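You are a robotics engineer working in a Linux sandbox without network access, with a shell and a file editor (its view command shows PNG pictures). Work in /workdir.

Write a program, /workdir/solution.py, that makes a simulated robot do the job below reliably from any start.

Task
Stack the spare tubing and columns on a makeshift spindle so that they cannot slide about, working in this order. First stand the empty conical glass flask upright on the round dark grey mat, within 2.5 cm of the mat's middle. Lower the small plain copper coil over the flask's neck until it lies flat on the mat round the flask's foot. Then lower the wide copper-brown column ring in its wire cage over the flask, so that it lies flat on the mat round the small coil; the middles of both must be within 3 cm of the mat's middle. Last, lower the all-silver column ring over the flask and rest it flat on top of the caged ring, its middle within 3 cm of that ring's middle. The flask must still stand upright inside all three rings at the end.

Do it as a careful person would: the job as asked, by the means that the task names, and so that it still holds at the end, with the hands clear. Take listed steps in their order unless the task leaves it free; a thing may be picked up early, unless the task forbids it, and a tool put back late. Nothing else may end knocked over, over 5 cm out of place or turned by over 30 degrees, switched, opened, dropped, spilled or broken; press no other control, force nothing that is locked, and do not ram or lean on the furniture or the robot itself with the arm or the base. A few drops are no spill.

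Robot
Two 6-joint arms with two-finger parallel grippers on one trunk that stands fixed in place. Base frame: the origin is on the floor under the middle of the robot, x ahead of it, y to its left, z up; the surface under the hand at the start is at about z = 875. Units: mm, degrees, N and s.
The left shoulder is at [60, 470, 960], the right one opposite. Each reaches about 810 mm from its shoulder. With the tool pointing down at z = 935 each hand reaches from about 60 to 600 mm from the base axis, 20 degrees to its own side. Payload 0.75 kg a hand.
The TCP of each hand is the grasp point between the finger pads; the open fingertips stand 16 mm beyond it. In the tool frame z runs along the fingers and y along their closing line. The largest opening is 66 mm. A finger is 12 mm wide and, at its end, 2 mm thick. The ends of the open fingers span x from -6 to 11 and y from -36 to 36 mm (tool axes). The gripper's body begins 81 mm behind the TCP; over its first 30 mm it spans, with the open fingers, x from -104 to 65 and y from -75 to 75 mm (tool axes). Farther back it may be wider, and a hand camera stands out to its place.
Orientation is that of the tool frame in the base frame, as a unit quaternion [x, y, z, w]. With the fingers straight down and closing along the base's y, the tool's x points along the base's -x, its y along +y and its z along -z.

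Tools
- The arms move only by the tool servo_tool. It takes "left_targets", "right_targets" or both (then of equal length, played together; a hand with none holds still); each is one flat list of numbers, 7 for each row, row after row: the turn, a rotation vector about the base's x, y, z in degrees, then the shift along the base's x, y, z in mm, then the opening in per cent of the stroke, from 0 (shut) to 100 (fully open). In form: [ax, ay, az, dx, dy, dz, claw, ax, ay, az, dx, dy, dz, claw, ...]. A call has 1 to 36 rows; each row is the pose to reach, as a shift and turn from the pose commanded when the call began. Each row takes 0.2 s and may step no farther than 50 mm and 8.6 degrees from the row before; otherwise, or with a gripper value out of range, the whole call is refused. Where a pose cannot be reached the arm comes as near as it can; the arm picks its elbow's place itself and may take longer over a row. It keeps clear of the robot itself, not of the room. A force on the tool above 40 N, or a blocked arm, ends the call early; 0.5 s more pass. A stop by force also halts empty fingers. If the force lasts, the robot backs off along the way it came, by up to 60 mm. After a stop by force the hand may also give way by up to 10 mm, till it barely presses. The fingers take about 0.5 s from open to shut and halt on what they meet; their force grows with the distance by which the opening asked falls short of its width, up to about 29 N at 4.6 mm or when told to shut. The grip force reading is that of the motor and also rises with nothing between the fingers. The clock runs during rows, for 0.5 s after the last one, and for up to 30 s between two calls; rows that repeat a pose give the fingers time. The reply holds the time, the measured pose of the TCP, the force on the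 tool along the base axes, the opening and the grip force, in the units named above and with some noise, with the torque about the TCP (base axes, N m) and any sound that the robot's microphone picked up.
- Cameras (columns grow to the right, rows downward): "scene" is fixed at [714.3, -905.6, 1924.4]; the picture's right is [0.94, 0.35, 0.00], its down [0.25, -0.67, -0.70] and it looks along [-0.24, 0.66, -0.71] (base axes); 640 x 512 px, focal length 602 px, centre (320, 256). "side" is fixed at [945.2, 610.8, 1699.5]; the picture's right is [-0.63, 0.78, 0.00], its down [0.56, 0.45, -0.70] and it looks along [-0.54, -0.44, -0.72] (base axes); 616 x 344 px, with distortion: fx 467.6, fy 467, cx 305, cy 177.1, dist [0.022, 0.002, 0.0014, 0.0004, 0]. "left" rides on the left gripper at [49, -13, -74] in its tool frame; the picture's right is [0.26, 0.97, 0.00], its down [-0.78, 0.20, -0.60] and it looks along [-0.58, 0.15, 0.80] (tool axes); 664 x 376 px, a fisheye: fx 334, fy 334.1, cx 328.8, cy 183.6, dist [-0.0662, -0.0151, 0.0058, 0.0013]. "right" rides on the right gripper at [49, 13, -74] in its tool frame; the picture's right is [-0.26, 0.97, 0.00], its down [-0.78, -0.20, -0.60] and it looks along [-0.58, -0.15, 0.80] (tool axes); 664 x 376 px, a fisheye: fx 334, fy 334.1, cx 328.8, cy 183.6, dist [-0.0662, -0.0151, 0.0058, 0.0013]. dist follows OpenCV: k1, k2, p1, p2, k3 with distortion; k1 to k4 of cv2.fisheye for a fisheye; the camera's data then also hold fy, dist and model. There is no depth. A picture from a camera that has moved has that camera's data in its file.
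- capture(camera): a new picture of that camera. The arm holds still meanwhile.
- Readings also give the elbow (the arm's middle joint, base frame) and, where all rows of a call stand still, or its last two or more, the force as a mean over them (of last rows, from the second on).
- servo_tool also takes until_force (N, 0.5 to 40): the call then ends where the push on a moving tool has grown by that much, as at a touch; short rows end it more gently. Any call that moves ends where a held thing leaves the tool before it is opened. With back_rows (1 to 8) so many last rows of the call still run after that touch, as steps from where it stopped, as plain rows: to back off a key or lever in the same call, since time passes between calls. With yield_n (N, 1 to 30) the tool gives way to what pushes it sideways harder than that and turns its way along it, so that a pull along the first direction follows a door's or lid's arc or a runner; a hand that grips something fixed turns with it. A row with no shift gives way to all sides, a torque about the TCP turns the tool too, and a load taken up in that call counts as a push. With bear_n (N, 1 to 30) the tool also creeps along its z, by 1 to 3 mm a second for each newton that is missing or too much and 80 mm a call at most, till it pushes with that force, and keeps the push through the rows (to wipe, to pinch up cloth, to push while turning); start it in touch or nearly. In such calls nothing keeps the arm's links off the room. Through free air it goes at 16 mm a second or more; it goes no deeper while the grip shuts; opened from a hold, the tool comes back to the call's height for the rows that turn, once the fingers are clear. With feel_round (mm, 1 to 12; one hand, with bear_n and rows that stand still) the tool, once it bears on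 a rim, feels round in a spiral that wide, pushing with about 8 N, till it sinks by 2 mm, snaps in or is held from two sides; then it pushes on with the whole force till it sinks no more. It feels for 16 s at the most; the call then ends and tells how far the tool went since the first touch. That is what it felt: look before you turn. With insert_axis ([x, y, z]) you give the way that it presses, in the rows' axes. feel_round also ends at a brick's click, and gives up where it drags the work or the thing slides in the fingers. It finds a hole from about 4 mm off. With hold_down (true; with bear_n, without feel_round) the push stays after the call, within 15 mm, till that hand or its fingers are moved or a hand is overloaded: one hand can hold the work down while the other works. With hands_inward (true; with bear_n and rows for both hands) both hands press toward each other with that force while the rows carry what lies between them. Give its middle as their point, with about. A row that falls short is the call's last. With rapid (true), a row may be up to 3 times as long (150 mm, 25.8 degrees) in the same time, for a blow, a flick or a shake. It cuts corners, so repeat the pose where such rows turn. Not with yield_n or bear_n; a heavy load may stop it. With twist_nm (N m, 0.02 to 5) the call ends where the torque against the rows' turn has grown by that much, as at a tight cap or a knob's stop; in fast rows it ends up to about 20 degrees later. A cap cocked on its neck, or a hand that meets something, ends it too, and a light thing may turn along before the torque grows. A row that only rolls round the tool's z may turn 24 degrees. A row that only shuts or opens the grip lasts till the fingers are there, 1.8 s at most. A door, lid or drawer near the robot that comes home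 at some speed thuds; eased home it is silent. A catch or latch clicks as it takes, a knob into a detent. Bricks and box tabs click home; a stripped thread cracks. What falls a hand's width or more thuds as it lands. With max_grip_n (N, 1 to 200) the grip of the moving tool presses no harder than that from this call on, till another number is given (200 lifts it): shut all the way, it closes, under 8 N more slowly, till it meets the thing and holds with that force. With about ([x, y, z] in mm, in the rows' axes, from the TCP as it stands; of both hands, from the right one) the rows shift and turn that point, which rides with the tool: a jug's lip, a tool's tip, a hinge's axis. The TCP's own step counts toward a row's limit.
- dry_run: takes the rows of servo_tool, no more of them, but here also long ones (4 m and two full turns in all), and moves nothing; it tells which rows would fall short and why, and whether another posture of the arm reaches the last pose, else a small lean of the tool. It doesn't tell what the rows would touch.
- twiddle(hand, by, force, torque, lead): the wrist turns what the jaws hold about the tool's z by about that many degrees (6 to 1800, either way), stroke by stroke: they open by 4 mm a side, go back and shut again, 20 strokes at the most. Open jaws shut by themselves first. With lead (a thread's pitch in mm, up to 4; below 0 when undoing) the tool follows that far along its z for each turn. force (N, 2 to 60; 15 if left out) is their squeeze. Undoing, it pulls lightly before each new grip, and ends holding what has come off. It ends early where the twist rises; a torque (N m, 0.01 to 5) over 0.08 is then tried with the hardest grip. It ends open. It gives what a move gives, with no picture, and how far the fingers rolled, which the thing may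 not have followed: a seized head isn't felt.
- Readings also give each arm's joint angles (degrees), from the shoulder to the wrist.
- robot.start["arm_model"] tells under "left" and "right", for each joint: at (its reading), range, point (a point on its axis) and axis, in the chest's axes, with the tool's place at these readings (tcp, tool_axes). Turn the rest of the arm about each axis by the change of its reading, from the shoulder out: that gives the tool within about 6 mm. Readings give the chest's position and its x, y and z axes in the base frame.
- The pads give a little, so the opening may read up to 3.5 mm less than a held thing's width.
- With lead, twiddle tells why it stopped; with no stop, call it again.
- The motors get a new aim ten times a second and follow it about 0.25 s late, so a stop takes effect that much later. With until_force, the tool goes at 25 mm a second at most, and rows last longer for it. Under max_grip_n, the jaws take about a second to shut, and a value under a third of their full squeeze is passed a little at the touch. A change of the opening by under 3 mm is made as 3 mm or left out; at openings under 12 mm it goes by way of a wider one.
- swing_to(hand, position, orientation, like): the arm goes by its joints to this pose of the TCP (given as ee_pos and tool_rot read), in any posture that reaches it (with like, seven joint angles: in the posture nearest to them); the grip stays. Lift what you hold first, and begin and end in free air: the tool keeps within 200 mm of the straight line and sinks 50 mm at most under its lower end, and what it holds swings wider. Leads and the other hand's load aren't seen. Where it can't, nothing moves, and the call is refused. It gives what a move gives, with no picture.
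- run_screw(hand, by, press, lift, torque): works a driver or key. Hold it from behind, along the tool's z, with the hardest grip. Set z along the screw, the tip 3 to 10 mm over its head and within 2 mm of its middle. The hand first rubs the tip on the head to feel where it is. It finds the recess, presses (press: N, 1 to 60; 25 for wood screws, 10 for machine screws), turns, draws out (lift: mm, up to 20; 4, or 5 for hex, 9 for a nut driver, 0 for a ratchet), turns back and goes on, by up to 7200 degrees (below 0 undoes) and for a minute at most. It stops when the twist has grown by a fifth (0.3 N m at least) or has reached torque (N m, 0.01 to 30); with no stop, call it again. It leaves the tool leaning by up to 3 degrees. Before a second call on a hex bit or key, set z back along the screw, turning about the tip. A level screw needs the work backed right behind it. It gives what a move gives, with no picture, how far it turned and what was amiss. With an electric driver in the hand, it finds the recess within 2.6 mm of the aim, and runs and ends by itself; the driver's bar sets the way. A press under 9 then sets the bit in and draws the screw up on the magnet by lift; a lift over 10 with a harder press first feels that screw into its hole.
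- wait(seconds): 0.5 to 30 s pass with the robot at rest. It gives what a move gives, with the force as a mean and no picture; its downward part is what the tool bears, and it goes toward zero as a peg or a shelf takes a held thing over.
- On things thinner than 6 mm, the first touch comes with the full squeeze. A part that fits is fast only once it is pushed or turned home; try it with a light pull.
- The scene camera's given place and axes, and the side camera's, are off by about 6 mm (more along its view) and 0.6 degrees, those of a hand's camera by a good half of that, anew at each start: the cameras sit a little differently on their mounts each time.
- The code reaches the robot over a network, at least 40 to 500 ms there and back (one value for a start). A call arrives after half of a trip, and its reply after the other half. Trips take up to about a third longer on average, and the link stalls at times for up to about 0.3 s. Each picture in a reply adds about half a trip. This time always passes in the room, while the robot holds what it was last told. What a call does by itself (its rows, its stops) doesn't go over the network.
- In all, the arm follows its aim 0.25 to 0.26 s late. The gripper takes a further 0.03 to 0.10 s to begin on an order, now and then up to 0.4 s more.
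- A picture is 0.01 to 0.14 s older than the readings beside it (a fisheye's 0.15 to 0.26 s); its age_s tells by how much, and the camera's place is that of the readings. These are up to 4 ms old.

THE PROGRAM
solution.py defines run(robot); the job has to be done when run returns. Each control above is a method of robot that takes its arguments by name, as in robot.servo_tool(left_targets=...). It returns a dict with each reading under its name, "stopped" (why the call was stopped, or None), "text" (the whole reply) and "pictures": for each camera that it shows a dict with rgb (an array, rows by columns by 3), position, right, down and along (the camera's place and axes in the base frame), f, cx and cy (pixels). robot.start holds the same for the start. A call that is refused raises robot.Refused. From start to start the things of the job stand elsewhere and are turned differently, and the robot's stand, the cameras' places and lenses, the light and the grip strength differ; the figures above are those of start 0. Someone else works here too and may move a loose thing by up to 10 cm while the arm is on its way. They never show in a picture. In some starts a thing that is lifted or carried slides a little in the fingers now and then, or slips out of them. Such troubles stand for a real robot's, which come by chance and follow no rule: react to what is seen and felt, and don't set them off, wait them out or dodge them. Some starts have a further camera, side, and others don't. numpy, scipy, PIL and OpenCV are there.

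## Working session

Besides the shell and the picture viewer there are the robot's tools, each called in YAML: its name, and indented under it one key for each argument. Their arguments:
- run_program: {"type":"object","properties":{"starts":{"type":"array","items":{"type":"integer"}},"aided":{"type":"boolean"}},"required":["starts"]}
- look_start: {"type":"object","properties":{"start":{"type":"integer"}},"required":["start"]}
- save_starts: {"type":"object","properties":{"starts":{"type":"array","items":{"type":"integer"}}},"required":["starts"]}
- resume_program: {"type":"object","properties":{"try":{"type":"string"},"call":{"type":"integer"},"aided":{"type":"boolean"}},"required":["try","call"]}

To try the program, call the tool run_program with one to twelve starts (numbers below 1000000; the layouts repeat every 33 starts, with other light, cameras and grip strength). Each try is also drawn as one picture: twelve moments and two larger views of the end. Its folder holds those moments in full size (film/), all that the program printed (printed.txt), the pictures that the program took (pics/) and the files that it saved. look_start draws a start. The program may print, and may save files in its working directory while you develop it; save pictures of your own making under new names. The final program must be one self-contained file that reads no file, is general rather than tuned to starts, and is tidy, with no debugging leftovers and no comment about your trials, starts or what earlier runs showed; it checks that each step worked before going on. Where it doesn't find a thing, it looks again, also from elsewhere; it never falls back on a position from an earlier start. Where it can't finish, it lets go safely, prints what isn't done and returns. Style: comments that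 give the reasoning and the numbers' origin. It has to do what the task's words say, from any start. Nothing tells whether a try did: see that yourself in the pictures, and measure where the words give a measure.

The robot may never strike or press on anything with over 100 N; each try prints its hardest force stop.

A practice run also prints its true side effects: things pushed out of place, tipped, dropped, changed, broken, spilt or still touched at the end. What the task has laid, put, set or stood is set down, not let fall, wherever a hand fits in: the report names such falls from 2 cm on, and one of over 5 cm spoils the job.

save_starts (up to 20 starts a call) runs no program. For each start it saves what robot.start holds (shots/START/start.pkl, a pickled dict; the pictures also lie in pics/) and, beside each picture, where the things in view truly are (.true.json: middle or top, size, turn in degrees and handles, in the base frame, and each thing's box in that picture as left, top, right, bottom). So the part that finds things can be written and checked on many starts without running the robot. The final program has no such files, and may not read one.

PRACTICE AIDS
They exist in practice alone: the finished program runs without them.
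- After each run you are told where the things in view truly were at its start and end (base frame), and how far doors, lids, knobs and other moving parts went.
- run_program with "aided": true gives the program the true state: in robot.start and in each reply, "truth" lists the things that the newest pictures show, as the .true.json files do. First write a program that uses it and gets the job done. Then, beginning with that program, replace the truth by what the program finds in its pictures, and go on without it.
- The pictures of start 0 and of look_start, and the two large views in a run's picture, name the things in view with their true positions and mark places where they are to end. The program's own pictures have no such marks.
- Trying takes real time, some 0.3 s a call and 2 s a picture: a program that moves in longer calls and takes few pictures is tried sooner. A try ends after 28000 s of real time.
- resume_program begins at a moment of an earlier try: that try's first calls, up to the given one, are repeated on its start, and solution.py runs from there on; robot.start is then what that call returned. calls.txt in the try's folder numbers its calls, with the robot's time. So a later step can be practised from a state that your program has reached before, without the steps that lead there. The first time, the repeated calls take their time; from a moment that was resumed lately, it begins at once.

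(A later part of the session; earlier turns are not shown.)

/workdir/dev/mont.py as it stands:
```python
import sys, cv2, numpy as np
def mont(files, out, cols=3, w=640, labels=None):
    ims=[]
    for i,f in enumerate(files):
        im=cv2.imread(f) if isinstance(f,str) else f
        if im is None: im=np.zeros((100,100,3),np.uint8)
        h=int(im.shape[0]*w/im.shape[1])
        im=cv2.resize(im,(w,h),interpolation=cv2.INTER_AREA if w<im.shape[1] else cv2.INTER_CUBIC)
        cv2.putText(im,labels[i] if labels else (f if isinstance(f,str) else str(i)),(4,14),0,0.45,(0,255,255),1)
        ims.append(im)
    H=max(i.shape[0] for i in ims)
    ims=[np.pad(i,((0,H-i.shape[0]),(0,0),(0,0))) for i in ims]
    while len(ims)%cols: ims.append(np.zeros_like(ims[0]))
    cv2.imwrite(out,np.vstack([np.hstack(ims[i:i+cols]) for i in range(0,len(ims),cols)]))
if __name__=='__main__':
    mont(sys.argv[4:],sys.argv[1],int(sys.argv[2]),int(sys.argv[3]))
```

run_program:
  starts: [1,2,3,5,6,7]
  aided: true

```text
start 1: the program ran to its end; ended at 80 s after 38 calls; force stops 0; side effects: mouse mat was pushed out of place; picture: runs/009_start1/film.png
truly, at the start (base frame, mm): conical flask middle [473.0, 232.0, 928.0], turned 56.0 degrees; mouse mat middle [390.0, 0.0, 876.0], turned -90.0 degrees; tubing coil middle [330.0, 180.0, 883.0], turned 74.0 degrees; capillary column middle [447.0, 455.0, 892.0], turned -90.0 degrees; packed column middle [399.0, -282.0, 892.0], turned -58.0 degrees; centrifuge tube middle [594.0, 362.0, 938.0], turned -90.0 degrees; crimp cap middle [580.0, -80.0, 958.0], turned -90.0 degrees; centrifuge tube middle [594.0, 258.0, 938.0], turned -90.0 degrees; autosampler vial middle [568.0, 25.0, 896.0], turned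 -90.0 degrees; crimp cap middle [580.0, -120.0, 958.0], turned -90.0 degrees; headspace vial middle [580.0, -80.0, 918.0], turned -90.0 degrees; autosampler vial middle [568.0, 91.0, 896.0], turned -90.0 degrees; crimp cap middle [580.0, -160.0, 958.0], turned -90.0 degrees; headspace vial middle [580.0, -120.0, 918.0], turned -90.0 degrees; centrifuge tube middle [646.0, 362.0, 938.0], turned -90.0 degrees; autosampler vial middle [568.0, 135.0, 896.0], turned -90.0 degrees
truly, at the end (base frame, mm): conical flask middle [337.0, -107.0, 931.0], turned -6.0 degrees; mouse mat middle [338.0, -109.0, 876.0], turned -88.0 degrees; tubing coil middle [344.0, 190.0, 883.0], turned 96.0 degrees; capillary column middle [447.0, 455.0, 892.0], turned -90.0 degrees; packed column middle [399.0, -282.0, 892.0], turned -58.0 degrees; autosampler vial middle [568.0, 135.0, 896.0], turned -90.0 degrees; centrifuge tube middle [594.0, 258.0, 938.0], turned -90.0 degrees; autosampler vial middle [568.0, 91.0, 896.0], turned -90.0 degrees; vial rack middle [590.0, 80.0, 885.0], turned -90.0 degrees; autosampler vial middle [612.0, 135.0, 896.0], turned -90.0 degrees; centrifuge tube middle [594.0, 362.0, 938.0], turned -90.0 degrees; autosampler vial middle [568.0, 25.0, 896.0], turned -90.0 degrees; tube rack middle [620.0, 310.0, 905.0], turned -90.0 degrees; autosampler vial middle [612.0, 91.0, 896.0], turned -90.0 degrees; crimping ram middle [630.0, -360.0, 1028.0], slid to -0.0 (shut 0.0, open 45.0); centrifuge tube middle [646.0, 258.0, 938.0], turned -90.0 degrees
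truly, parts that move: crimping ram slides from 0 (shut) to 45 (open) mm: -0 at the start, -0 to -0 on the way, -0 at the end; crimping press lever turns from 0 (shut) to 65 (open) degrees: -0 at the start, -0 to -0 on the way, -0 at the end; sample reader scan key slides from 0 (shut) to 2 (open) mm: -0 at the start, -0 to -0 on the way, -0 at the end; vortex mixer speed dial turns from 0 (shut) to 240 (open) degrees: 0 at the start, 0 to 0 on the way, 0 at the end; sample prep upper drawer slides from 0 (shut) to 360 (open) mm: 0 at the start, 0 to 0 on the way, 0 at the end; vial upper drawer slides from 0 (shut) to 360 (open) mm: 0 at the start, 0 to 0 on the way, 0 at the end
the left arm was stopped: stopped in row 4 (left hand): the held thing left the tool; the commanded pose is now the measured one

start 2: the program ran to its end; ended at 104 s after 58 calls; force stops 3, the hardest at 50 N; side effects: none; picture: runs/009_start2/film.png
truly, at the start (base frame, mm): conical flask middle [514.0, 233.0, 928.0], turned 11.0 degrees; mouse mat middle [377.0, -18.0, 876.0], turned -173.0 degrees; tubing coil middle [317.0, 204.0, 883.0], turned -77.0 degrees; capillary column middle [361.0, 485.0, 892.0], turned 5.0 degrees; packed column middle [363.0, -304.0, 892.0], turned 121.0 degrees; centrifuge tube middle [594.0, 362.0, 938.0], turned -90.0 degrees; crimp cap middle [580.0, -80.0, 958.0], turned -90.0 degrees; centrifuge tube middle [594.0, 258.0, 938.0], turned -90.0 degrees; autosampler vial middle [568.0, 25.0, 896.0], turned -90.0 degrees; crimp cap middle [580.0, -120.0, 958.0], turned -90.0 degrees; headspace vial middle [580.0, -80.0, 918.0], turned -90.0 degrees; autosampler vial middle [568.0, 91.0, 896.0], turned -90.0 degrees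; crimp cap middle [580.0, -160.0, 958.0], turned -90.0 degrees; headspace vial middle [580.0, -120.0, 918.0], turned -90.0 degrees; centrifuge tube middle [646.0, 362.0, 938.0], turned -90.0 degrees; autosampler vial middle [568.0, 135.0, 896.0], turned -90.0 degrees
truly, at the end (base frame, mm): conical flask middle [380.0, -18.0, 931.0], turned -50.0 degrees; mouse mat middle [377.0, -18.0, 876.0], turned -173.0 degrees; tubing coil middle [314.0, 220.0, 883.0], turned -65.0 degrees; capillary column middle [361.0, 485.0, 892.0], turned 5.0 degrees; packed column middle [363.0, -304.0, 892.0], turned 121.0 degrees; autosampler vial middle [568.0, 135.0, 896.0], turned -90.0 degrees; centrifuge tube middle [594.0, 258.0, 938.0], turned -90.0 degrees; autosampler vial middle [568.0, 91.0, 896.0], turned -90.0 degrees; crimping ram middle [630.0, -360.0, 1028.0], slid to -0.0 (shut 0.0, open 45.0); centrifuge tube middle [594.0, 362.0, 938.0], turned -90.0 degrees; crimping press lever middle [633.0, -405.0, 1242.0], turned to -0.0 degrees (shut 0.0, open 65.0); tube rack middle [620.0, 310.0, 905.0], turned -90.0 degrees; sample prep upper drawer middle [440.0, 510.0, 734.0], slid to 0.0 (shut 0.0, open 360.0); autosampler vial middle [612.0, 135.0, 896.0], turned -90.0 degrees; vial rack middle [590.0, 80.0, 885.0], turned -90.0 degrees; autosampler vial middle [568.0, 25.0, 896.0], turned -90.0 degrees
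truly, parts that move: crimping ram slides from 0 (shut) to 45 (open) mm: -0 at the start, -0 to -0 on the way, -0 at the end; crimping press lever turns from 0 (shut) to 65 (open) degrees: -0 at the start, -0 to -0 on the way, -0 at the end; vortex mixer speed dial turns from 0 (shut) to 240 (open) degrees: 0 at the start, 0 to 0 on the way, 0 at the end; sample prep upper drawer slides from 0 (shut) to 360 (open) mm: 0 at the start, 0 to 0 on the way, 0 at the end; block heater power switch turns from 0 (shut) to 20 (open) degrees: -0 at the start, -0 to -0 on the way, -0 at the end; sample reader scan key slides from 0 (shut) to 2 (open) mm: -0 at the start, -0 to -0 on the way, -0 at the end
the left arm was stopped: stopped in row 2 (left hand): the force on the tool passed its limit at 40 N (the readings are from after the stop); the commanded pose is now the measured one
the left arm was stopped: stopped in row 2 (left hand): the force on the tool passed its limit at 40 N (the readings are from after the stop); the commanded pose is now the measured one
the left arm was stopped: stopped in row 1 (left hand): the force on the tool passed its limit at 50 N (the readings are from after the stop); the commanded pose is now the measured one

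start 3: the program ran to its end; ended at 181 s after 109 calls; force stops 0; side effects: none; picture: runs/009_start3/film.png
truly, at the start (base frame, mm): conical flask middle [469.0, 241.0, 928.0], turned 159.0 degrees; mouse mat middle [424.0, -54.0, 876.0], turned 10.0 degrees; tubing coil middle [325.0, 191.0, 883.0], turned -70.0 degrees; capillary column middle [452.0, 480.0, 892.0], turned 85.0 degrees; packed column middle [445.0, -302.0, 892.0], turned -2.0 degrees; crimp cap middle [580.0, -80.0, 958.0], turned -90.0 degrees; autosampler vial middle [568.0, 25.0, 896.0], turned -90.0 degrees; crimp cap middle [580.0, -120.0, 958.0], turned -90.0 degrees; headspace vial middle [580.0, -80.0, 918.0], turned -90.0 degrees; autosampler vial middle [568.0, 91.0, 896.0], turned -90.0 degrees; crimp cap middle [580.0, -160.0, 958.0], turned -90.0 degrees; headspace vial middle [580.0, -120.0, 918.0], turned -90.0 degrees; autosampler vial middle [568.0, 135.0, 896.0], turned -90.0 degrees; headspace vial middle [580.0, -160.0, 918.0], turned -90.0 degrees; vial rack middle [590.0, 80.0, 885.0], turned -90.0 degrees; autosampler vial middle [612.0, 25.0, 896.0], turned -90.0 degrees
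truly, at the end (base frame, mm): conical flask middle [420.0, -53.0, 931.0], turned 80.0 degrees; mouse mat middle [424.0, -54.0, 876.0], turned 10.0 degrees; tubing coil middle [421.0, -44.0, 886.0], turned -127.0 degrees; capillary column middle [422.0, -46.0, 895.0], turned -10.0 degrees; packed column middle [423.0, -44.0, 929.0], turned 50.0 degrees; crimping ram middle [630.0, -360.0, 1028.0], slid to -0.0 (shut 0.0, open 45.0); centrifuge tube middle [594.0, 362.0, 938.0], turned -90.0 degrees; vortex mixer speed dial middle [595.0, 558.0, 911.0], turned to 0.0 degrees (shut 0.0, open 240.0); crimping press lever middle [633.0, -405.0, 1242.0], turned to -0.0 degrees (shut 0.0, open 65.0); sample reader scan key middle [593.0, -618.0, 898.0], slid to -0.0 (shut 0.0, open 2.0); marker pen middle [555.0, 660.0, 884.0], turned -86.0 degrees; centrifuge tube middle [646.0, 362.0, 938.0], turned -90.0 degrees; centrifuge tube middle [594.0, 258.0, 938.0], turned -90.0 degrees; sample prep upper drawer middle [440.0, 510.0, 734.0], slid to 0.0 (shut 0.0, open 360.0); bench cloth middle [377.0, -782.0, 876.0], its own corners [[266.0, -668.0, 876.0], [261.0, -885.0, 877.0], [481.0, -892.0, 876.0], [486.0, -674.0, 877.0]], 100% lying open; tube rack middle [620.0, 310.0, 905.0], turned -90.0 degrees
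truly, parts that move: crimping ram slides from 0 (shut) to 45 (open) mm: -0 at the start, -0 to -0 on the way, -0 at the end; crimping press lever turns from 0 (shut) to 65 (open) degrees: -0 at the start, -0 to -0 on the way, -0 at the end; vortex mixer speed dial turns from 0 (shut) to 240 (open) degrees: 0 at the start, 0 to 0 on the way, 0 at the end; sample prep upper drawer slides from 0 (shut) to 360 (open) mm: 0 at the start, 0 to 0 on the way, 0 at the end; block heater power switch turns from 0 (shut) to 20 (open) degrees: -0 at the start, -0 to -0 on the way, -0 at the end; sample reader scan key slides from 0 (shut) to 2 (open) mm: -0 at the start, -0 to -0 on the way, -0 at the end; vortex mixer cup slides from 0 (shut) to 3 (open) mm: -0 at the start, -0 to -0 on the way, -0 at the end; sample prep lower drawer slides from 0 (shut) to 360 (open) mm: 0 at the start, 0 to 0 on the way, 0 at the end

start 5: the program ran to its end; ended at 254 s after 161 calls; force stops 0; side effects: none; picture: runs/009_start5/film.png
truly, at the start (base frame, mm): conical flask middle [458.0, 83.0, 928.0], turned 92.0 degrees; mouse mat middle [426.0, -145.0, 876.0], turned -89.0 degrees; tubing coil middle [315.0, 165.0, 883.0], turned -77.0 degrees; capillary column middle [446.0, 406.0, 892.0], turned 176.0 degrees; packed column middle [436.0, -402.0, 892.0], turned -153.0 degrees; crimp cap middle [580.0, -130.0, 958.0], turned -90.0 degrees; crimp cap middle [580.0, -170.0, 958.0], turned -90.0 degrees; headspace vial middle [580.0, -130.0, 918.0], turned -90.0 degrees; crimp cap middle [580.0, -210.0, 958.0], turned -90.0 degrees; autosampler vial middle [568.0, -25.0, 896.0], turned -90.0 degrees; headspace vial middle [580.0, -170.0, 918.0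], turned -90.0 degrees; centrifuge tube middle [594.0, 208.0, 938.0], turned -90.0 degrees; headspace vial middle [580.0, -210.0, 918.0], turned -90.0 degrees; autosampler vial middle [568.0, 41.0, 896.0], turned -90.0 degrees; centrifuge tube middle [594.0, 312.0, 938.0], turned -90.0 degrees; autosampler vial middle [568.0, 85.0, 896.0], turned -90.0 degrees
truly, at the end (base frame, mm): conical flask middle [427.0, -147.0, 931.0], turned 77.0 degrees; mouse mat middle [426.0, -145.0, 876.0], turned -89.0 degrees; tubing coil middle [423.0, -153.0, 886.0], turned -133.0 degrees; capillary column middle [425.0, -151.0, 895.0], turned 103.0 degrees; packed column middle [427.0, -155.0, 929.0], turned -91.0 degrees; crimping ram middle [630.0, -410.0, 1028.0], slid to -0.0 (shut 0.0, open 45.0); crimping press lever middle [633.0, -455.0, 1242.0], turned to -0.0 degrees (shut 0.0, open 65.0); vortex mixer speed dial middle [595.0, 508.0, 911.0], turned to 0.0 degrees (shut 0.0, open 240.0); marker pen middle [555.0, 610.0, 884.0], turned -86.0 degrees; centrifuge tube middle [594.0, 312.0, 938.0], turned -90.0 degrees; crimp cap middle [580.0, -210.0, 958.0], turned -90.0 degrees; sample reader scan key middle [593.0, -668.0, 898.0], slid to -0.0 (shut 0.0, open 2.0); centrifuge tube middle [646.0, 312.0, 938.0], turned -90.0 degrees; vortex mixer cup middle [700.0, 480.0, 973.0], slid to -0.0 (shut 0.0, open 3.0); headspace vial middle [580.0, -210.0, 918.0], turned -90.0 degrees; centrifuge tube middle [594.0, 208.0, 938.0], turned -90.0 degrees
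truly, parts that move: crimping ram slides from 0 (shut) to 45 (open) mm: -0 at the start, -0 to -0 on the way, -0 at the end; crimping press lever turns from 0 (shut) to 65 (open) degrees: -0 at the start, -0 to -0 on the way, -0 at the end; sample reader scan key slides from 0 (shut) to 2 (open) mm: -0 at the start, -0 to -0 on the way, -0 at the end; vortex mixer speed dial turns from 0 (shut) to 240 (open) degrees: 0 at the start, 0 to 0 on the way, 0 at the end; block heater power switch turns from 0 (shut) to 20 (open) degrees: -0 at the start, -0 to -0 on the way, -0 at the end; sample prep upper drawer slides from 0 (shut) to 360 (open) mm: 0 at the start, 0 to 0 on the way, 0 at the end; vortex mixer cup slides from 0 (shut) to 3 (open) mm: -0 at the start, -0 to -0 on the way, -0 at the end; block heater heat dial turns from 0 (shut) to 270 (open) degrees: 0 at the start, 0 to 0 on the way, 0 at the end
the silver ring is not in the fingers
the silver ring is nowhere to be seen
the silver ring is nowhere to be seen

start 6: the program ran to its end; ended at 69 s after 36 calls; force stops 0; side effects: tubing coil on the floor; tubing coil was dropped, not set down; tubing coil was let fall 87 cm into its place; picture: runs/009_start6/film.png
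truly, at the start (base frame, mm): conical flask middle [478.0, 221.0, 928.0], turned 111.0 degrees; mouse mat middle [404.0, -15.0, 876.0], turned -80.0 degrees; tubing coil middle [346.0, 197.0, 883.0], turned 48.0 degrees; capillary column middle [419.0, 396.0, 892.0], turned 21.0 degrees; packed column middle [367.0, -404.0, 892.0], turned -4.0 degrees; centrifuge tube middle [594.0, 312.0, 938.0], turned -90.0 degrees; centrifuge tube middle [594.0, 208.0, 938.0], turned -90.0 degrees; autosampler vial middle [568.0, -25.0, 896.0], turned -90.0 degrees; crimp cap middle [580.0, -130.0, 958.0], turned -90.0 degrees; autosampler vial middle [568.0, 41.0, 896.0], turned -90.0 degrees; autosampler vial middle [568.0, 85.0, 896.0], turned -90.0 degrees; crimp cap middle [580.0, -170.0, 958.0], turned -90.0 degrees; headspace vial middle [580.0, -130.0, 918.0], turned -90.0 degrees; vial rack middle [590.0, 30.0, 885.0], turned -90.0 degrees; headspace vial middle [580.0, -170.0, 918.0], turned -90.0 degrees; tube rack middle [620.0, 260.0, 905.0], turned -90.0 degrees
truly, at the end (base frame, mm): conical flask middle [402.0, -14.0, 931.0], turned 51.0 degrees; mouse mat middle [404.0, -15.0, 876.0], turned -80.0 degrees; tubing coil middle [171.0, 211.0, 52.0], turned -100.0 degrees; capillary column middle [419.0, 396.0, 892.0], turned 21.0 degrees; packed column middle [367.0, -404.0, 892.0], turned -4.0 degrees; centrifuge tube middle [594.0, 208.0, 938.0], turned -90.0 degrees; centrifuge tube middle [594.0, 312.0, 938.0], turned -90.0 degrees; crimping ram middle [630.0, -410.0, 1028.0], slid to -0.0 (shut 0.0, open 45.0); autosampler vial middle [568.0, 85.0, 896.0], turned -90.0 degrees; crimping press lever middle [633.0, -455.0, 1242.0], turned to -0.0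 degrees (shut 0.0, open 65.0); tube rack middle [620.0, 260.0, 905.0], turned -90.0 degrees; centrifuge tube middle [646.0, 208.0, 938.0], turned -90.0 degrees; autosampler vial middle [568.0, 41.0, 896.0], turned -90.0 degrees; centrifuge tube middle [646.0, 312.0, 938.0], turned -90.0 degrees; autosampler vial middle [612.0, 85.0, 896.0], turned -90.0 degrees; vial rack middle [590.0, 30.0, 885.0], turned -90.0 degrees
truly, parts that move: crimping ram slides from 0 (shut) to 45 (open) mm: -0 at the start, -0 to -0 on the way, -0 at the end; crimping press lever turns from 0 (shut) to 65 (open) degrees: -0 at the start, -0 to -0 on the way, -0 at the end; sample prep upper drawer slides from 0 (shut) to 360 (open) mm: 0 at the start, 0 to 0 on the way, 0 at the end; vortex mixer cup slides from 0 (shut) to 3 (open) mm: -0 at the start, -0 to -0 on the way, -0 at the end
the left arm was stopped: stopped in row 6 (left hand): the held thing left the tool; the commanded pose is now the measured one

start 7: the program ran to its end; ended at 219 s after 113 calls; force stops 0; side effects: none; picture: runs/009_start7/film.png
truly, at the start (base frame, mm): conical flask middle [500.0, 188.0, 928.0], turned 140.0 degrees; mouse mat middle [433.0, -40.0, 876.0], turned -90.0 degrees; tubing coil middle [356.0, 127.0, 883.0], turned 98.0 degrees; capillary column middle [433.0, 355.0, 892.0], turned 178.0 degrees; packed column middle [341.0, -326.0, 892.0], turned -33.0 degrees; centrifuge tube middle [594.0, 208.0, 938.0], turned -90.0 degrees; centrifuge tube middle [594.0, 312.0, 938.0], turned -90.0 degrees; crimp cap middle [580.0, -130.0, 958.0], turned -90.0 degrees; autosampler vial middle [568.0, -25.0, 896.0], turned -90.0 degrees; tube rack middle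 [620.0, 260.0, 905.0], turned -90.0 degrees; autosampler vial middle [568.0, 85.0, 896.0], turned -90.0 degrees; autosampler vial middle [568.0, 41.0, 896.0], turned -90.0 degrees; centrifuge tube middle [646.0, 208.0, 938.0], turned -90.0 degrees; crimp cap middle [580.0, -170.0, 958.0], turned -90.0 degrees; centrifuge tube middle [646.0, 312.0, 938.0], turned -90.0 degrees; headspace vial middle [580.0, -130.0, 918.0], turned -90.0 degrees
truly, at the end (base frame, mm): conical flask middle [437.0, -39.0, 931.0], turned 96.0 degrees; mouse mat middle [433.0, -40.0, 876.0], turned -90.0 degrees; tubing coil middle [439.0, -30.0, 886.0], turned 93.0 degrees; capillary column middle [440.0, -32.0, 895.0], turned 98.0 degrees; packed column middle [439.0, -38.0, 929.0], turned 56.0 degrees; crimping ram middle [630.0, -410.0, 1028.0], slid to -0.0 (shut 0.0, open 45.0); vortex mixer speed dial middle [595.0, 508.0, 911.0], turned to 0.0 degrees (shut 0.0, open 240.0); crimping press lever middle [633.0, -455.0, 1242.0], turned to -0.0 degrees (shut 0.0, open 65.0); marker pen middle [555.0, 610.0, 884.0], turned -86.0 degrees; centrifuge tube middle [594.0, 312.0, 938.0], turned -90.0 degrees; block heater power switch middle [574.0, 670.0, 919.0], turned to -0.0 degrees (shut 0.0, open 20.0); crimp cap middle [580.0, -210.0, 958.0], turned -90.0 degrees; block heater heat dial middle [564.0, 718.0, 917.0], turned to 0.0 degrees (shut 0.0, open 270.0); sample reader scan key middle [593.0, -668.0, 898.0], slid to -0.0 (shut 0.0, open 2.0); centrifuge tube middle [646.0, 312.0, 938.0], turned -90.0 degrees; vortex mixer cup middle [700.0, 480.0, 973.0], slid to -0.0 (shut 0.0, open 3.0)
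truly, parts that move: crimping ram slides from 0 (shut) to 45 (open) mm: -0 at the start, -0 to -0 on the way, -0 at the end; crimping press lever turns from 0 (shut) to 65 (open) degrees: -0 at the start, -0 to -0 on the way, -0 at the end; vortex mixer speed dial turns from 0 (shut) to 240 (open) degrees: 0 at the start, 0 to 0 on the way, 0 at the end; block heater power switch turns from 0 (shut) to 20 (open) degrees: -0 at the start, -0 to -0 on the way, -0 at the end; sample prep upper drawer slides from 0 (shut) to 360 (open) mm: 0 at the start, 0 to 0 on the way, 0 at the end; block heater heat dial turns from 0 (shut) to 270 (open) degrees: 0 at the start, 0 to 0 on the way, 0 at the end; vortex mixer cup slides from 0 (shut) to 3 (open) mm: -0 at the start, -0 to -0 on the way, -0 at the end; sample prep lower drawer slides from 0 (shut) to 360 (open) mm: 0 at the start, 0 to 0 on the way, 0 at the end
```

```bash
cd /workdir; python dev/rs.py 009; cat > dev/lg.sh <<'EOF'
#!/bin/bash
# lg.sh run from to
awk -v a=$2 -v b=$3 '{ if (match($0,/#[0-9]+/)) n=substr($0,RSTART+1,RLENGTH-1)+0; if (n>=a && n<=b) print }' /workdir/runs/$1/log.txt | sed 's/ q \[[^]]*\]//; s/\/settle\/move//; s/find_near\/refind/fn/; s/  */ /g; s/the commanded pose is now the measured one//g' | cut -c1-${4:-190}
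EOF
chmod +x dev/lg.sh; echo; dev/lg.sh 009_start1 1 40; echo; dev/lg.sh 009_start6 26 40
```

```text
== 009_start1 ['#38', '80s']
   ** moved mat [390.0, 0.0, 876.0] -> [339.0, -107.0, 876.0] tilt 0 at call 15
   !! pick/move the left arm was stopped: stopped in row 4 (left hand): the held thing left the tool; the commanded pose is now the measured one
   end: flask 2 coil 299 cage 574 silver 739 z [931, 883, 892, 892] tilt [0, 0, 0, 0]
   low: 16:ack/check_hold:flask 0.14/0.63; 16:stack:mat 0.11/0.54; 16:stack:mat 0.12/0.54; 16:stack:mat 0.07/0.62
== 009_start2 ['#58', '104s']
   !! pick/settle/move the left arm was stopped: stopped in row 2 (left hand): the force on the tool passed its limit at 40 N (the readings are from after the stop); the commanded pose is now the measured one
   !! pick/settle/move the left arm was stopped: stopped in row 2 (left hand): the force on the tool passed its limit at 40 N (the readings are from after the stop); the commanded pose is now the measured one
   !! pick/grip the left arm was stopped: stopped in row 1 (left hand): the force on the tool passed its limit at 50 N (the readings are from after the stop); the commanded pose is now the measured one
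   end: flask 3 coil 246 cage 503 silver 789 z [931, 883, 892, 892] tilt [0, 0, 0, 0]
== 009_start3 ['#109', '181s']
   end: flask 4 coil 10 cage 8 silver 2 z [931, 886, 895, 929] tilt [0, 0, 0, 0]
   low: 107:inspect:mat 0.23/0.74; 107:inspect:cage 0.29/0.88; 107:inspect:silver 0.24/0.83
== 009_start5 ['#157', '251s']
   ** moved silver [436.0, -402.0, 892.0] -> [412.0, -452.0, 892.0] tilt 0 at call 135
   ** moved silver [412.0, -453.0, 892.0] -> [393.0, -491.0, 892.0] tilt 0 at call 137
   !! stack/check_hold the silver ring is not in the fingers
   ** moved silver [427.0, -154.0, 944.0] -> [427.0, -155.0, 929.0] tilt 0 at call 155
   !!  the silver ring is nowhere to be seen
   !!  the silver ring is nowhere to be seen
   end: flask 2 coil 9 cage 6 silver 4 z [931, 886, 895, 929] tilt [0, 0, 0, 0]
   low: 151:ack/check_hold:silver 0.25/0.50; 151:ack/check_hold:silver 0.26/0.51; 154:ack/check_hold:silver 0.20/0.50; 154:ack/check_hold:silver 0.22/0.54
== 009_start6 ['#36', '69s']
   #36 69s stack/lift/rise/move l n6 [ 312.4  237.  1038.6] F [ 1.1 -1.1  3.1] w 0.0 25.7 q [ 60  -3 104 -31  84 -74] stopped in row 6 (left hand): the held thing left the tool; the commanded pose is now the measured one flask:402,-1
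   !! stack/lift/rise/move the left arm was stopped: stopped in row 6 (left hand): the held thing left the tool; the commanded pose is now the measured one
   end: flask 2 coil 324 cage 411 silver 802 z [931, 52, 892, 892] tilt [0, 89, 0, 0]
== 009_start7 ['#113', '219s']
   end: flask 4 coil 12 cage 11 silver 6 z [931, 886, 895, 929] tilt [0, 0, 0, 0]
   low: 66:ack/check_hold:cage 0.23/0.50; 66:ack/check_hold:cage 0.23/0.50; 69:ack/check_hold:cage 0.26/0.50; 69:stack:flask 0.51/0.21; 99:stack:flask 0.46/0.18; 111:inspect:mat 0.28/0.83; 111:inspect:cage 0.23/0.96

#1 4s park/move r n15 [ 320.5 -470.5 1107.3] F [ 2.5 1.4 -6. ] w 66.1 0.1 flask:473,232,875,t0 
#2 7s park/move l n11 [ 318. 471.4 1101.7] F [10.9 -1.1 7.5] w 66.1 0.0 flask:473,232,875,t0 
survey {'mat': ([390.0, 4.0], 0.44), 'flask': ([479.0, 217.0], 0.43), 'coil': ([331.0, 187.0], 0.44), 'cage': ([451.0, 442.0], 0.28), 'silver': ([398.0, -276.0], 0.42)}
#5 33s pick/move l n19 [ 474.8 213.3 1027.3] F [ 0.3 -1.4 5.8] w 58.1 0.0 flask:473,232,875,t0 
 fit#6 pick/sight/fn flask [481.3 229.2 884.3] d[ 1.8 12.6 9.3] tilt [-1.1 -1.8] m 0.41 s 1.00 true-off [ 8.3 -2.8 9.3] t0
#7 34s pick l n2 [ 474.3 230.4 1018.6] F [ 10.9 -12.9 0.8] w 58.1 0.0 flask:473,232,875,t0 
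 fit#8 pick/sight/fn flask [477.3 231.6 884.3] d[ 0.4 -0.3 -0.2] tilt [0.3 0.1] m 0.43 s 1.00 true-off [ 4.3 -0.4 9.3] t0
#9 36s pick l n5 [476.2 231.2 980.9] F [ 0.5 -3.5 6. ] w 58.1 0.1 flask:473,232,875,t0 
#10 38s pick l n2 [474.8 230.1 974.8] F [ 2.5 -0.1 4.1] w 58.1 0.0 flask:473,232,875,t0 
 fit#11 pick/sight/fn flask [477.7 230.8 884.6] d[ 0.3 -0.2 0.3] tilt [0.1 0.1] m 0.47 s 1.00 true-off [ 4.7 -1.2 9.6] t0
#12 41s pick/grip l n3 [474.3 230.3 974. ] F [-0.4 2.5 2.8] w 25.2 12.7 flask:473,232,875,t0 
#13 43s pick/move l n4 [474.9 228.2 991.8] F [ 0.9 1.1 -10.1] w 25.2 12.9 flask:474,230,893,t0 
 fit#14 pick/check_hold flask [478.3 228.2 903.1] d[ 1. -0.2 1.5] tilt [-0.3 0.3] m 0.46 s 0.69 true-off [ 4.3 -1.8 10.1] t0
** moved mat [390.0, 0.0, 876.0] -> [339.0, -107.0, 876.0] tilt 0 at call 15
#15 47s stack/carry l n14 [390.8 12. 993.2] F [-6.7 14.3 0.7] w 24.8 13.0 flask:399,9,875,t2 
 fit#16 stack/check_hold flask [398.2 13.6 904.1] d[ 4.9 4. -0.4] tilt [ 2.5 -2.5] m 0.14 s 0.63 true-off [-0.8 4.6 28.1] t2
 fit#16 stack/check_hold flask [403.2 9.1 883.3] d[ 9.9 -0.5 -21.2] tilt [ 1.8 -1.1] m 0.50 s 0.68 true-off [4.2 0.1 7.3] t2
 fit#16 stack/fn mat [419.5 12.4 878.7] d[29.2 8.5 3.7] tilt [ 0.8 -4.9] m 0.11 s 0.54 true-off [ 80.5 119.4 4.2] t0
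 fit#16 stack/fn mat [ 346.4 -109.6 882. ] d[-5.4 12. 7. ] tilt [-0.3 0.5] m 0.37 s 0.55 true-off [ 7.4 -2.6 7.5] t0
 fit#16 stack/fn mat [461.8 106.5 873.2] d[ 2. 0.1 -1.8] tilt [1.1 0.8] m 0.12 s 0.54 true-off [122.8 213.5 -1.3] t0
 fit#16 stack/fn mat [437.4 67.9 874.8] d[-1.4 0.5 -0.2] tilt [ 0.3 -0.3] m 0.07 s 0.62 true-off [ 98.4 174.9 0.3] t0
#17 50s stack/lift/rise/move l n3 [ 389.2 9. 1011.4] F [ 0.9 1.2 -8.6] w 24.8 13.0 flask:397,6,893,t1 
#18 52s stack/carry l n8 [ 339.1 -98.9 1017.6] F [-6.4 19.6 -4.5] w 24.8 13.3 flask:344,-107,901,t2 
 fit#19 stack/check_hold flask [ 347.5 -109. 907.8] d[ 0.4 -0.6 0.1] tilt [-0.2 0.1] m 0.45 s 0.68 true-off [ 2.5 -1. 5.8] t2
 fit#19 stack/fn mat [ 340.9 -107.4 881.9] d[-6.4 1.5 1. ] tilt [0.1 1. ] m 0.44 s 0.47 true-off [2.9 1.6 7.4] t0
#20 55s stack/set_down/carry l n3 [ 335.8 -99. 1005.5] F [ 2.3 -2.8 5.7] w 24.8 12.9 flask:340,-107,889,t1 
#21 56s stack/set_down/move l n2 [ 334.3 -98.9 1003.3] F [ 1. -2.1 5. ] w 24.8 12.9 flask:339,-107,886,t1 
#22 57s stack/set_down/move l n2 [333.5 -98.4 998.9] F [ 0.9 -2.5 5.9] w 24.8 12.7 flask:338,-106,882,t1 
#23 58s stack/set_down/move l n2 [333.8 -99.1 994.1] F [ 2.3 -9.1 7. ] w 24.8 13.5 flask:338,-106,878,t1 
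#24 59s stack/set_down/move l n2 [334. -99.6 993.9] F [ 2. -12.1 9.2] w 24.8 12.5 flask:338,-107,878,t1 
#25 60s stack/set_down/grip l n3 [334.8 -96.7 989.4] F [ 0.1 -2.8 3.3] w 45.1 0.1 flask:337,-107,878,t0 
#26 62s stack/set_down/move l n5 [ 336.8 -99.1 1027.7] F [ 0.3 0.4 -8.5] w 45.1 0.1 flask:337,-107,878,t0 
#27 63s stack/set_down/move l n2 [ 337.1 -98.7 1037.3] F [ 0.3 1.1 -8.2] w 45.1 0.0 flask:337,-107,878,t0 
#28 65s inspect/move l n4 [ 340.9 -109.5 1094.5] F [-10.6 23.4 -10.3] w 66.1 0.0 flask:337,-107,878,t0 
 fit#29 inspect/refind flask [ 342.3 -104.8 881.7] d[-0.7 6. -3.2] tilt [ 1.4 -0.7] m 0.41 s 1.00 true-off [5.3 2.2 3.7] t0
 fit#29 inspect/refind mat [ 340.8 -111.7 881.3] d[ 0.9 -1.6 2.6] tilt [-1.2 -0.1] m 0.41 s 0.74 true-off [ 2.8 -2.7 6.8] t0
#30 69s pick/move l n14 [ 295.6 228.5 1044.4] F [ 4.8 -11.5 1. ] w 38.1 0.0 flask:337,-107,878,t0 coil:330,180,875,t0 
 fit#31 pick/sight/fn coil [345.1 185.8 884.7] d[14.3 -1. 9.7] tilt [ 0.8 -1.9] m 0.50 s 0.72 true-off [15.1 5.8 9.7] t0
#32 72s pick l n5 [310. 226.1 949.7] F [-0.5 -2.5 6.7] w 38.1 0.1 flask:337,-107,878,t0 coil:330,180,875,t0 
 fit#33 pick/sight/fn coil [339. 181.3 883.3] d[-0.7 -2.2 -0.4] tilt [-0.2 -0.6] m 0.49 s 0.67 true-off [9. 1.3 8.3] t0
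#34 74s pick l n5 [306.9 226. 903.4] F [ 0.6 -2.2 6.3] w 38.1 0.1 flask:337,-107,878,t0 coil:330,180,875,t0 
#35 75s pick l n2 [308. 220.9 903.1] F [-4.1 11. 0. ] w 38.1 0.0 flask:337,-107,878,t0 coil:330,180,875,t0 
 fit#36 pick/sight/fn coil [338.1 181.2 882.8] d[-0.3 -0.4 -0.1] tilt [ 0.4 -0.8] m 0.50 s 0.67 true-off [8.1 1.2 7.8] t0
#37 77s pick/grip l n3 [308.7 219.7 904.5] F [-3.2 7. 2.9] w 5.6 32.8 flask:337,-107,878,t0 coil:347,189,875,t0 
#38 80s pick/move l n4 [306.6 218.6 923.6] F [ 1.2 -2.4 0.7] w 0.0 25.9 stopped in row 4 (left hand): the held thing left the tool;  flask:337,-107,878,t0 coil:344,190,875,t0 
!! pick/move the left arm was stopped: stopped in row 4 (left hand): the held thing left the tool; 
END {'flask': ([337.0, -107.0, 931.0], 0), 'mat': ([338.0, -109.0, 876.0], 0), 'coil': ([344.0, 190.0, 883.0], 0), 'cage': ([447.0, 455.0, 892.0], 0), 'silver': ([399.0, -282.0, 892.0], 0)}

#26 58s pick/move l n14 [ 312.3 249.6 1049.1] F [ 7.4 -12.1 3.5] w 37.6 0.1 flask:402,-14,878,t0 coil:346,197,875,t0 
 fit#27 pick/sight/fn coil [354.4 211.6 876.6] d[ 4.5 -0.6 1.6] tilt [ 0.8 -1.1] m 0.47 s 0.69 true-off [ 8.4 14.6 1.6] t0
#28 60s pick l n6 [311.8 245.7 942.2] F [ 1.4 -1.8 6.7] w 37.6 0.1 flask:402,-14,878,t0 coil:346,197,875,t0 
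 fit#29 pick/sight/fn coil [351.7 206.9 876.6] d[ 0.5 -2.5 0.3] tilt [ 0.6 -0.4] m 0.44 s 0.69 true-off [5.7 9.9 1.6] t0
#30 62s pick l n5 [312.8 243.2 894.9] F [ 2.1 -3.2 6.4] w 37.6 0.0 flask:402,-14,878,t0 coil:346,197,875,t0 
#31 63s pick l n2 [312.8 240.9 896.4] F [-4.8 10.8 -1.9] w 37.6 0.1 flask:402,-14,878,t0 coil:346,197,875,t0 
 fit#32 pick/sight/fn coil [351.3 205.6 876.7] d[ 0.1 -0.6 -0. ] tilt [ 0.9 -1.4] m 0.47 s 0.67 true-off [5.3 8.6 1.7] t0
#33 65s pick/grip l n3 [312.8 240.4 897. ] F [-3.2 8. 1.6] w 5.7 32.5 flask:402,-14,878,t0 coil:349,206,875,t0 
#34 66s pick/move l n4 [313.4 239.6 915.7] F [ 0.3 1.1 -11.7] w 5.7 32.7 flask:402,-14,878,t0 coil:350,206,894,t0 
 fit#35 pick/check_hold coil [356. 214.5 894. ] d[ 4.7 10.5 -1.3] tilt [-1.8 1.4] m 0.53 s 0.47 true-off [6. 8.5 0. ] t0
#36 69s stack/lift/rise/move l n6 [ 312.4 237. 1038.6] F [ 1.1 -1.1 3.1] w 0.0 25.7 stopped in row 6 (left hand): the held thing left the tool;  flask:402,-14,878,t0 coil:172,211,-22,t89 ['h
!! stack/lift/rise/move the left arm was stopped: stopped in row 6 (left hand): the held thing left the tool; 
END {'flask': ([402.0, -14.0, 931.0], 0), 'mat': ([404.0, -15.0, 876.0], 0), 'coil': ([172.0, 211.0, 52.0], 89), 'cage': ([419.0, 396.0, 892.0], 0), 'silver': ([367.0, -404.0, 892.0], 0)}
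```

```bash
cd /workdir && dev/lg.sh 009_start2 26 58 175; grep -h "pick/grip" runs/00[89]*/log.txt | sed 's/ q \[[^]]*\]//; s/  */ /g' | awk '{print}' | grep -E "coil|cage|silver" | sed 's/flask:[^ ]*//' | cut -c1-120
```

```text
 fit#26 inspect/refind flask [382.8 -29.7 880.6] d[ 7. 4.9 -1.7] tilt [-0.4 -1. ] m 0.39 s 1.00 true-off [ 2.8 -11.7 2.6] t0
 fit#26 inspect/refind mat [376.6 -28.9 879.8] d[-2.6 -0.6 2.3] tilt [ 0.2 -0.1] m 0.46 s 0.73 true-off [ -0.4 -10.9 5.3] t0
#27 65s pick/move l n14 [ 278.3 234.1 1050.2] F [ 6.3 -14. 1.9] w 38.0 0.0 flask:380,-18,878,t0 coil:317,204,875,t0 
 fit#28 pick/sight/fn coil [313.8 185.2 875.9] d[-1.6 -9.1 0.9] tilt [-2.5 -0.3] m 0.51 s 0.63 true-off [ -3.2 -18.8 0.9] t0
#29 68s pick l n6 [279.2 233.9 940.7] F [-1.8 -1.6 6.8] w 38.0 0.0 flask:380,-18,878,t0 coil:317,204,875,t0 
 fit#30 pick/sight/fn coil [310.5 190.2 871.5] d[-2.5 -2.9 -2.2] tilt [-1.3 -0.7] m 0.47 s 0.66 true-off [ -6.5 -13.8 -3.5] t0
#31 70s pick l n6 [274.4 231.5 892.3] F [-1.2 -1.7 14.4] w 38.5 1.5 flask:380,-18,878,t0 coil:317,204,875,t0 
#32 71s pick l n2 [275. 231.5 892.6] F [-12. 9.2 18.2] w 39.5 4.9 flask:380,-18,878,t0 coil:317,204,875,t0 
#33 72s pick l n2 [275.5 231.2 892.7] F [-14.7 21.3 22.8] w 40.0 7.1 flask:380,-18,878,t0 coil:317,204,875,t0 
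 fit#34 pick/sight/fn coil [308.8 189.4 869. ] d[-0.8 -2.3 -1.1] tilt [ 0.2 -0.5] m 0.49 s 0.65 true-off [ -8.2 -14.6 -6. ] t0
#35 74s pick l n2 [275.1 231.5 892.5] F [-3.3 -3.2 3.3] w 38.8 2.1 stopped in row 2 (left hand): the force on the tool passed its limit at 40 N (the readings are from after th
!! pick the left arm was stopped: stopped in row 2 (left hand): the force on the tool passed its limit at 40 N (the readings are from after the stop); 
#36 77s pick/rise/move l n7 [ 276.6 229.2 1032.8] F [ 1.7 -0.6 -8. ] w 38.5 0.0 flask:380,-18,878,t0 coil:317,204,875,t0 
#37 78s pick/move l n2 [ 270.4 224.1 1034.7] F [-3.5 12.3 -4.5] w 38.5 0.0 flask:380,-18,878,t0 coil:317,204,875,t0 
 fit#38 pick/sight/fn coil [310.2 194. 871.5] d[1.6 4.6 2.7] tilt [0. 0.8] m 0.48 s 0.74 true-off [ -6.8 -10. -3.5] t0
#39 81s pick l n5 [272.6 229.4 939.4] F [ 0. -1.5 6.1] w 38.5 0.0 flask:380,-18,878,t0 coil:317,204,875,t0 
 fit#40 pick/sight/fn coil [310.1 190.8 869.8] d[-2.3 -3.1 -2.2] tilt [-0.6 -0.1] m 0.47 s 0.67 true-off [ -6.9 -13.2 -5.2] t0
#41 83s pick l n6 [272.8 227.4 892.2] F [-3.7 -1.2 16.9] w 39.0 2.4 flask:380,-18,878,t0 coil:317,204,875,t0 
#42 84s pick l n2 [272.7 227.1 892.2] F [-3.9 2. 19.9] w 39.2 2.5 flask:380,-18,878,t0 coil:317,204,875,t0 
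#43 86s pick l n2 [272.7 227.1 892.1] F [-4.7 2.7 25.1] w 39.2 3.2 flask:380,-18,878,t0 coil:317,204,875,t0 
 fit#44 pick/sight/fn coil [309. 189.8 868.8] d[-1. -1.7 -0.6] tilt [ 0.2 -0.4] m 0.48 s 0.66 true-off [ -8. -14.2 -6.2] t0
#45 88s pick l n2 [273.4 226.7 892.2] F [-10.4 23.9 28.2] w 40.2 6.1 flask:380,-18,878,t0 coil:317,204,875,t0 
#46 89s pick l n2 [272.9 227.2 892.2] F [-2.4 -2.4 4.5] w 39.0 2.1 stopped in row 2 (left hand): the force on the tool passed its limit at 40 N (the readings are from after th
!! pick the left arm was stopped: stopped in row 2 (left hand): the force on the tool passed its limit at 40 N (the readings are from after the stop); 
#47 91s pick/rise/move l n7 [ 274.5 225.1 1031.9] F [ 2.3 -0.6 -8.4] w 38.5 0.1 flask:380,-18,878,t0 coil:317,204,875,t0 
#48 92s pick/move l n2 [ 271. 223.6 1035.3] F [ 2.1 -1.2 -8.7] w 38.5 0.0 flask:380,-18,878,t0 coil:317,204,875,t0 
 fit#49 pick/sight/fn coil [310.9 194.8 871.8] d[2.1 5.1 3.1] tilt [-0.2 0.6] m 0.48 s 0.74 true-off [-6.1 -9.2 -3.2] t0
#50 95s pick l n5 [271.9 235.7 938. ] F [-0.6 -2.1 6.5] w 38.5 0.1 flask:380,-18,878,t0 coil:317,204,875,t0 
#51 96s pick l n2 [275.4 229.3 937.3] F [-5.2 11.6 -1. ] w 38.5 0.1 flask:380,-18,878,t0 coil:317,204,875,t0 
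 fit#52 pick/sight/fn coil [310.1 191.6 870.6] d[-2.4 -3.7 -1.4] tilt [-0.1 -0. ] m 0.47 s 0.67 true-off [ -6.9 -12.4 -4.4] t0
#53 98s pick l n5 [273.5 226.9 892.5] F [ 1. -3.3 10.8] w 38.5 0.8 flask:380,-18,878,t0 coil:317,204,875,t0 
 fit#54 pick/sight/fn coil [309. 189.9 868.9] d[-1. -1.8 -1.6] tilt [ 0.4 -0.7] m 0.47 s 0.66 true-off [ -8. -14.1 -6.1] t0
#55 100s pick l n2 [272.9 226.1 892.3] F [-1.1 7.5 14.4] w 38.8 1.4 flask:380,-18,878,t0 coil:317,204,875,t0 
#56 102s pick l n2 [273.2 225.6 892.2] F [-4.7 17.4 19. ] w 39.5 3.5 flask:380,-18,878,t0 coil:317,204,875,t0 
#57 103s pick l n2 [273.5 225.4 892. ] F [ 0.7 8.8 28.2] w 39.5 3.2 flask:380,-18,878,t0 coil:317,204,875,t0 
#58 104s pick/grip l n3 [270.9 228.6 892.4] F [ 3.2 -3.6 1.2] w 36.0 0.0 stopped in row 1 (left hand): the force on the tool passed its limit at 50 N (the readings are from af
!! pick/grip the left arm was stopped: stopped in row 1 (left hand): the force on the tool passed its limit at 50 N (the readings are from after the stop); 
END {'flask': ([380.0, -18.0, 931.0], 0), 'mat': ([377.0, -18.0, 876.0], 0), 'coil': ([314.0, 220.0, 883.0], 0), 'cage': ([361.0, 485.0, 892.0], 0), 'silver': ([363.0, -304.0,
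#36 80s pick/grip l n3 [284.3 248.8 893.2] F [ 1. -4.2 8.4] w 8.3 29.3  coil:322,203,875,t0 
#61 123s pick/grip l n3 [330.1 492.9 904.3] F [12.9 -2.5 0.1] w 16.9 29.3  cage:407,527,875,t1 
#89 178s pick/grip r n3 [ 362.6 -387.6 898.4] F [3.7 2.9 6.3] w 9.9 28.7  silver:437,-357,875,t0 
#59 101s pick/grip r n3 [385.7 52.4 895. ] F [ -6.8 -14.2 1.1] w 5.7 33.2  coil:381,104,875,t1 
#85 140s pick/grip l n3 [317.3 334.7 897.6] F [-1.6 -1.2 6.2] w 14.8 32.9  cage:397,348,875,t1 
#107 174s pick/grip r n3 [408.5 -6.1 904.5] F [-3.6 -4.5 3.7] w 14.4 33.0  cage:418,71,875,t0 
#131 207s pick/grip r n3 [ 354.3 -450.9 908.7] F [4.6 2.4 8.2] w 8.4 33.2  silver:434,-451,875,t0 
#37 77s pick/grip l n3 [308.7 219.7 904.5] F [-3.2 7. 2.9] w 5.6 32.8  coil:347,189,875,t0 
#58 104s pick/grip l n3 [270.9 228.6 892.4] F [ 3.2 -3.6 1.2] w 36.0 0.0 stopped in row 1 (left hand): the force on the 
#33 63s pick/grip l n3 [291.5 232.8 895.2] F [ 0.7 -7.2 8.5] w 5.9 30.7  coil:316,194,875,t0 
#60 101s pick/grip l n3 [373.3 483. 907.4] F [ 4.5 -2.1 8. ] w 14.4 31.3  cage:447,480,875,t0 
#90 150s pick/grip r n3 [ 377.1 -336. 906.2] F [-7.4 -5.6 1.7] w 9.0 31.3  silver:442,-308,874,t1 
#36 72s pick/grip l n3 [277.4 188.2 894.7] F [-2.8 9.5 0.8] w 5.9 31.6  coil:315,168,875,t0 
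#60 106s pick/grip r n3 [302.4 -37.1 898.3] F [-2.2 -2.6 3.8] w 5.9 30.9  coil:331,1,875,t1 
#88 146s pick/grip l n3 [372.8 401.2 905.3] F [-1.6 1.1 4.6] w 18.8 31.3  cage:447,406,875,t0 
#111 182s pick/grip r n3 [415.6 -12.7 909. ] F [-1.2 -2.4 6.1] w 14.6 31.0  cage:444,53,874,t1 
#146 230s pick/grip r n3 [ 316.9 -463.6 909.7] F [-2. 0.5 2.7] w 8.1 31.4  silver:389,-494,875,t0 
#33 65s pick/grip l n3 [312.8 240.4 897. ] F [-3.2 8. 1.6] w 5.7 32.5  coil:349,206,875,t0 
#34 78s pick/grip l n3 [361.8 183. 892.5] F [ 1. -3.7 8.7] w 5.9 32.8  coil:357,132,875,t0 
#61 122s pick/grip l n3 [358.3 385.6 902.5] F [ 1.4 -0.6 6.2] w 14.4 32.8  cage:426,354,875,t0 
#90 177s pick/grip r n3 [ 266.5 -332.4 912.3] F [-7.8 -8.5 0.9] w 8.1 33.4  silver:341,-327,875,t0 
```

```bash
cd /workdir && ls runs/009_start2/ov | tr '\n' ' '; python dev/mont.py dev/m1.png 2 800 runs/009_start1/ov/0{16,36}.jpg runs/009_start6/ov/0{32,35}.jpg  runs/009_start5/ov/15{1,4}.jpg
```

```text
006.jpg 008.jpg 010.jpg 014.jpg 017.jpg 026.jpg 028.jpg 030.jpg 034.jpg 038.jpg 040.jpg 044.jpg 049.jpg 052.jpg 054.jpg 
```

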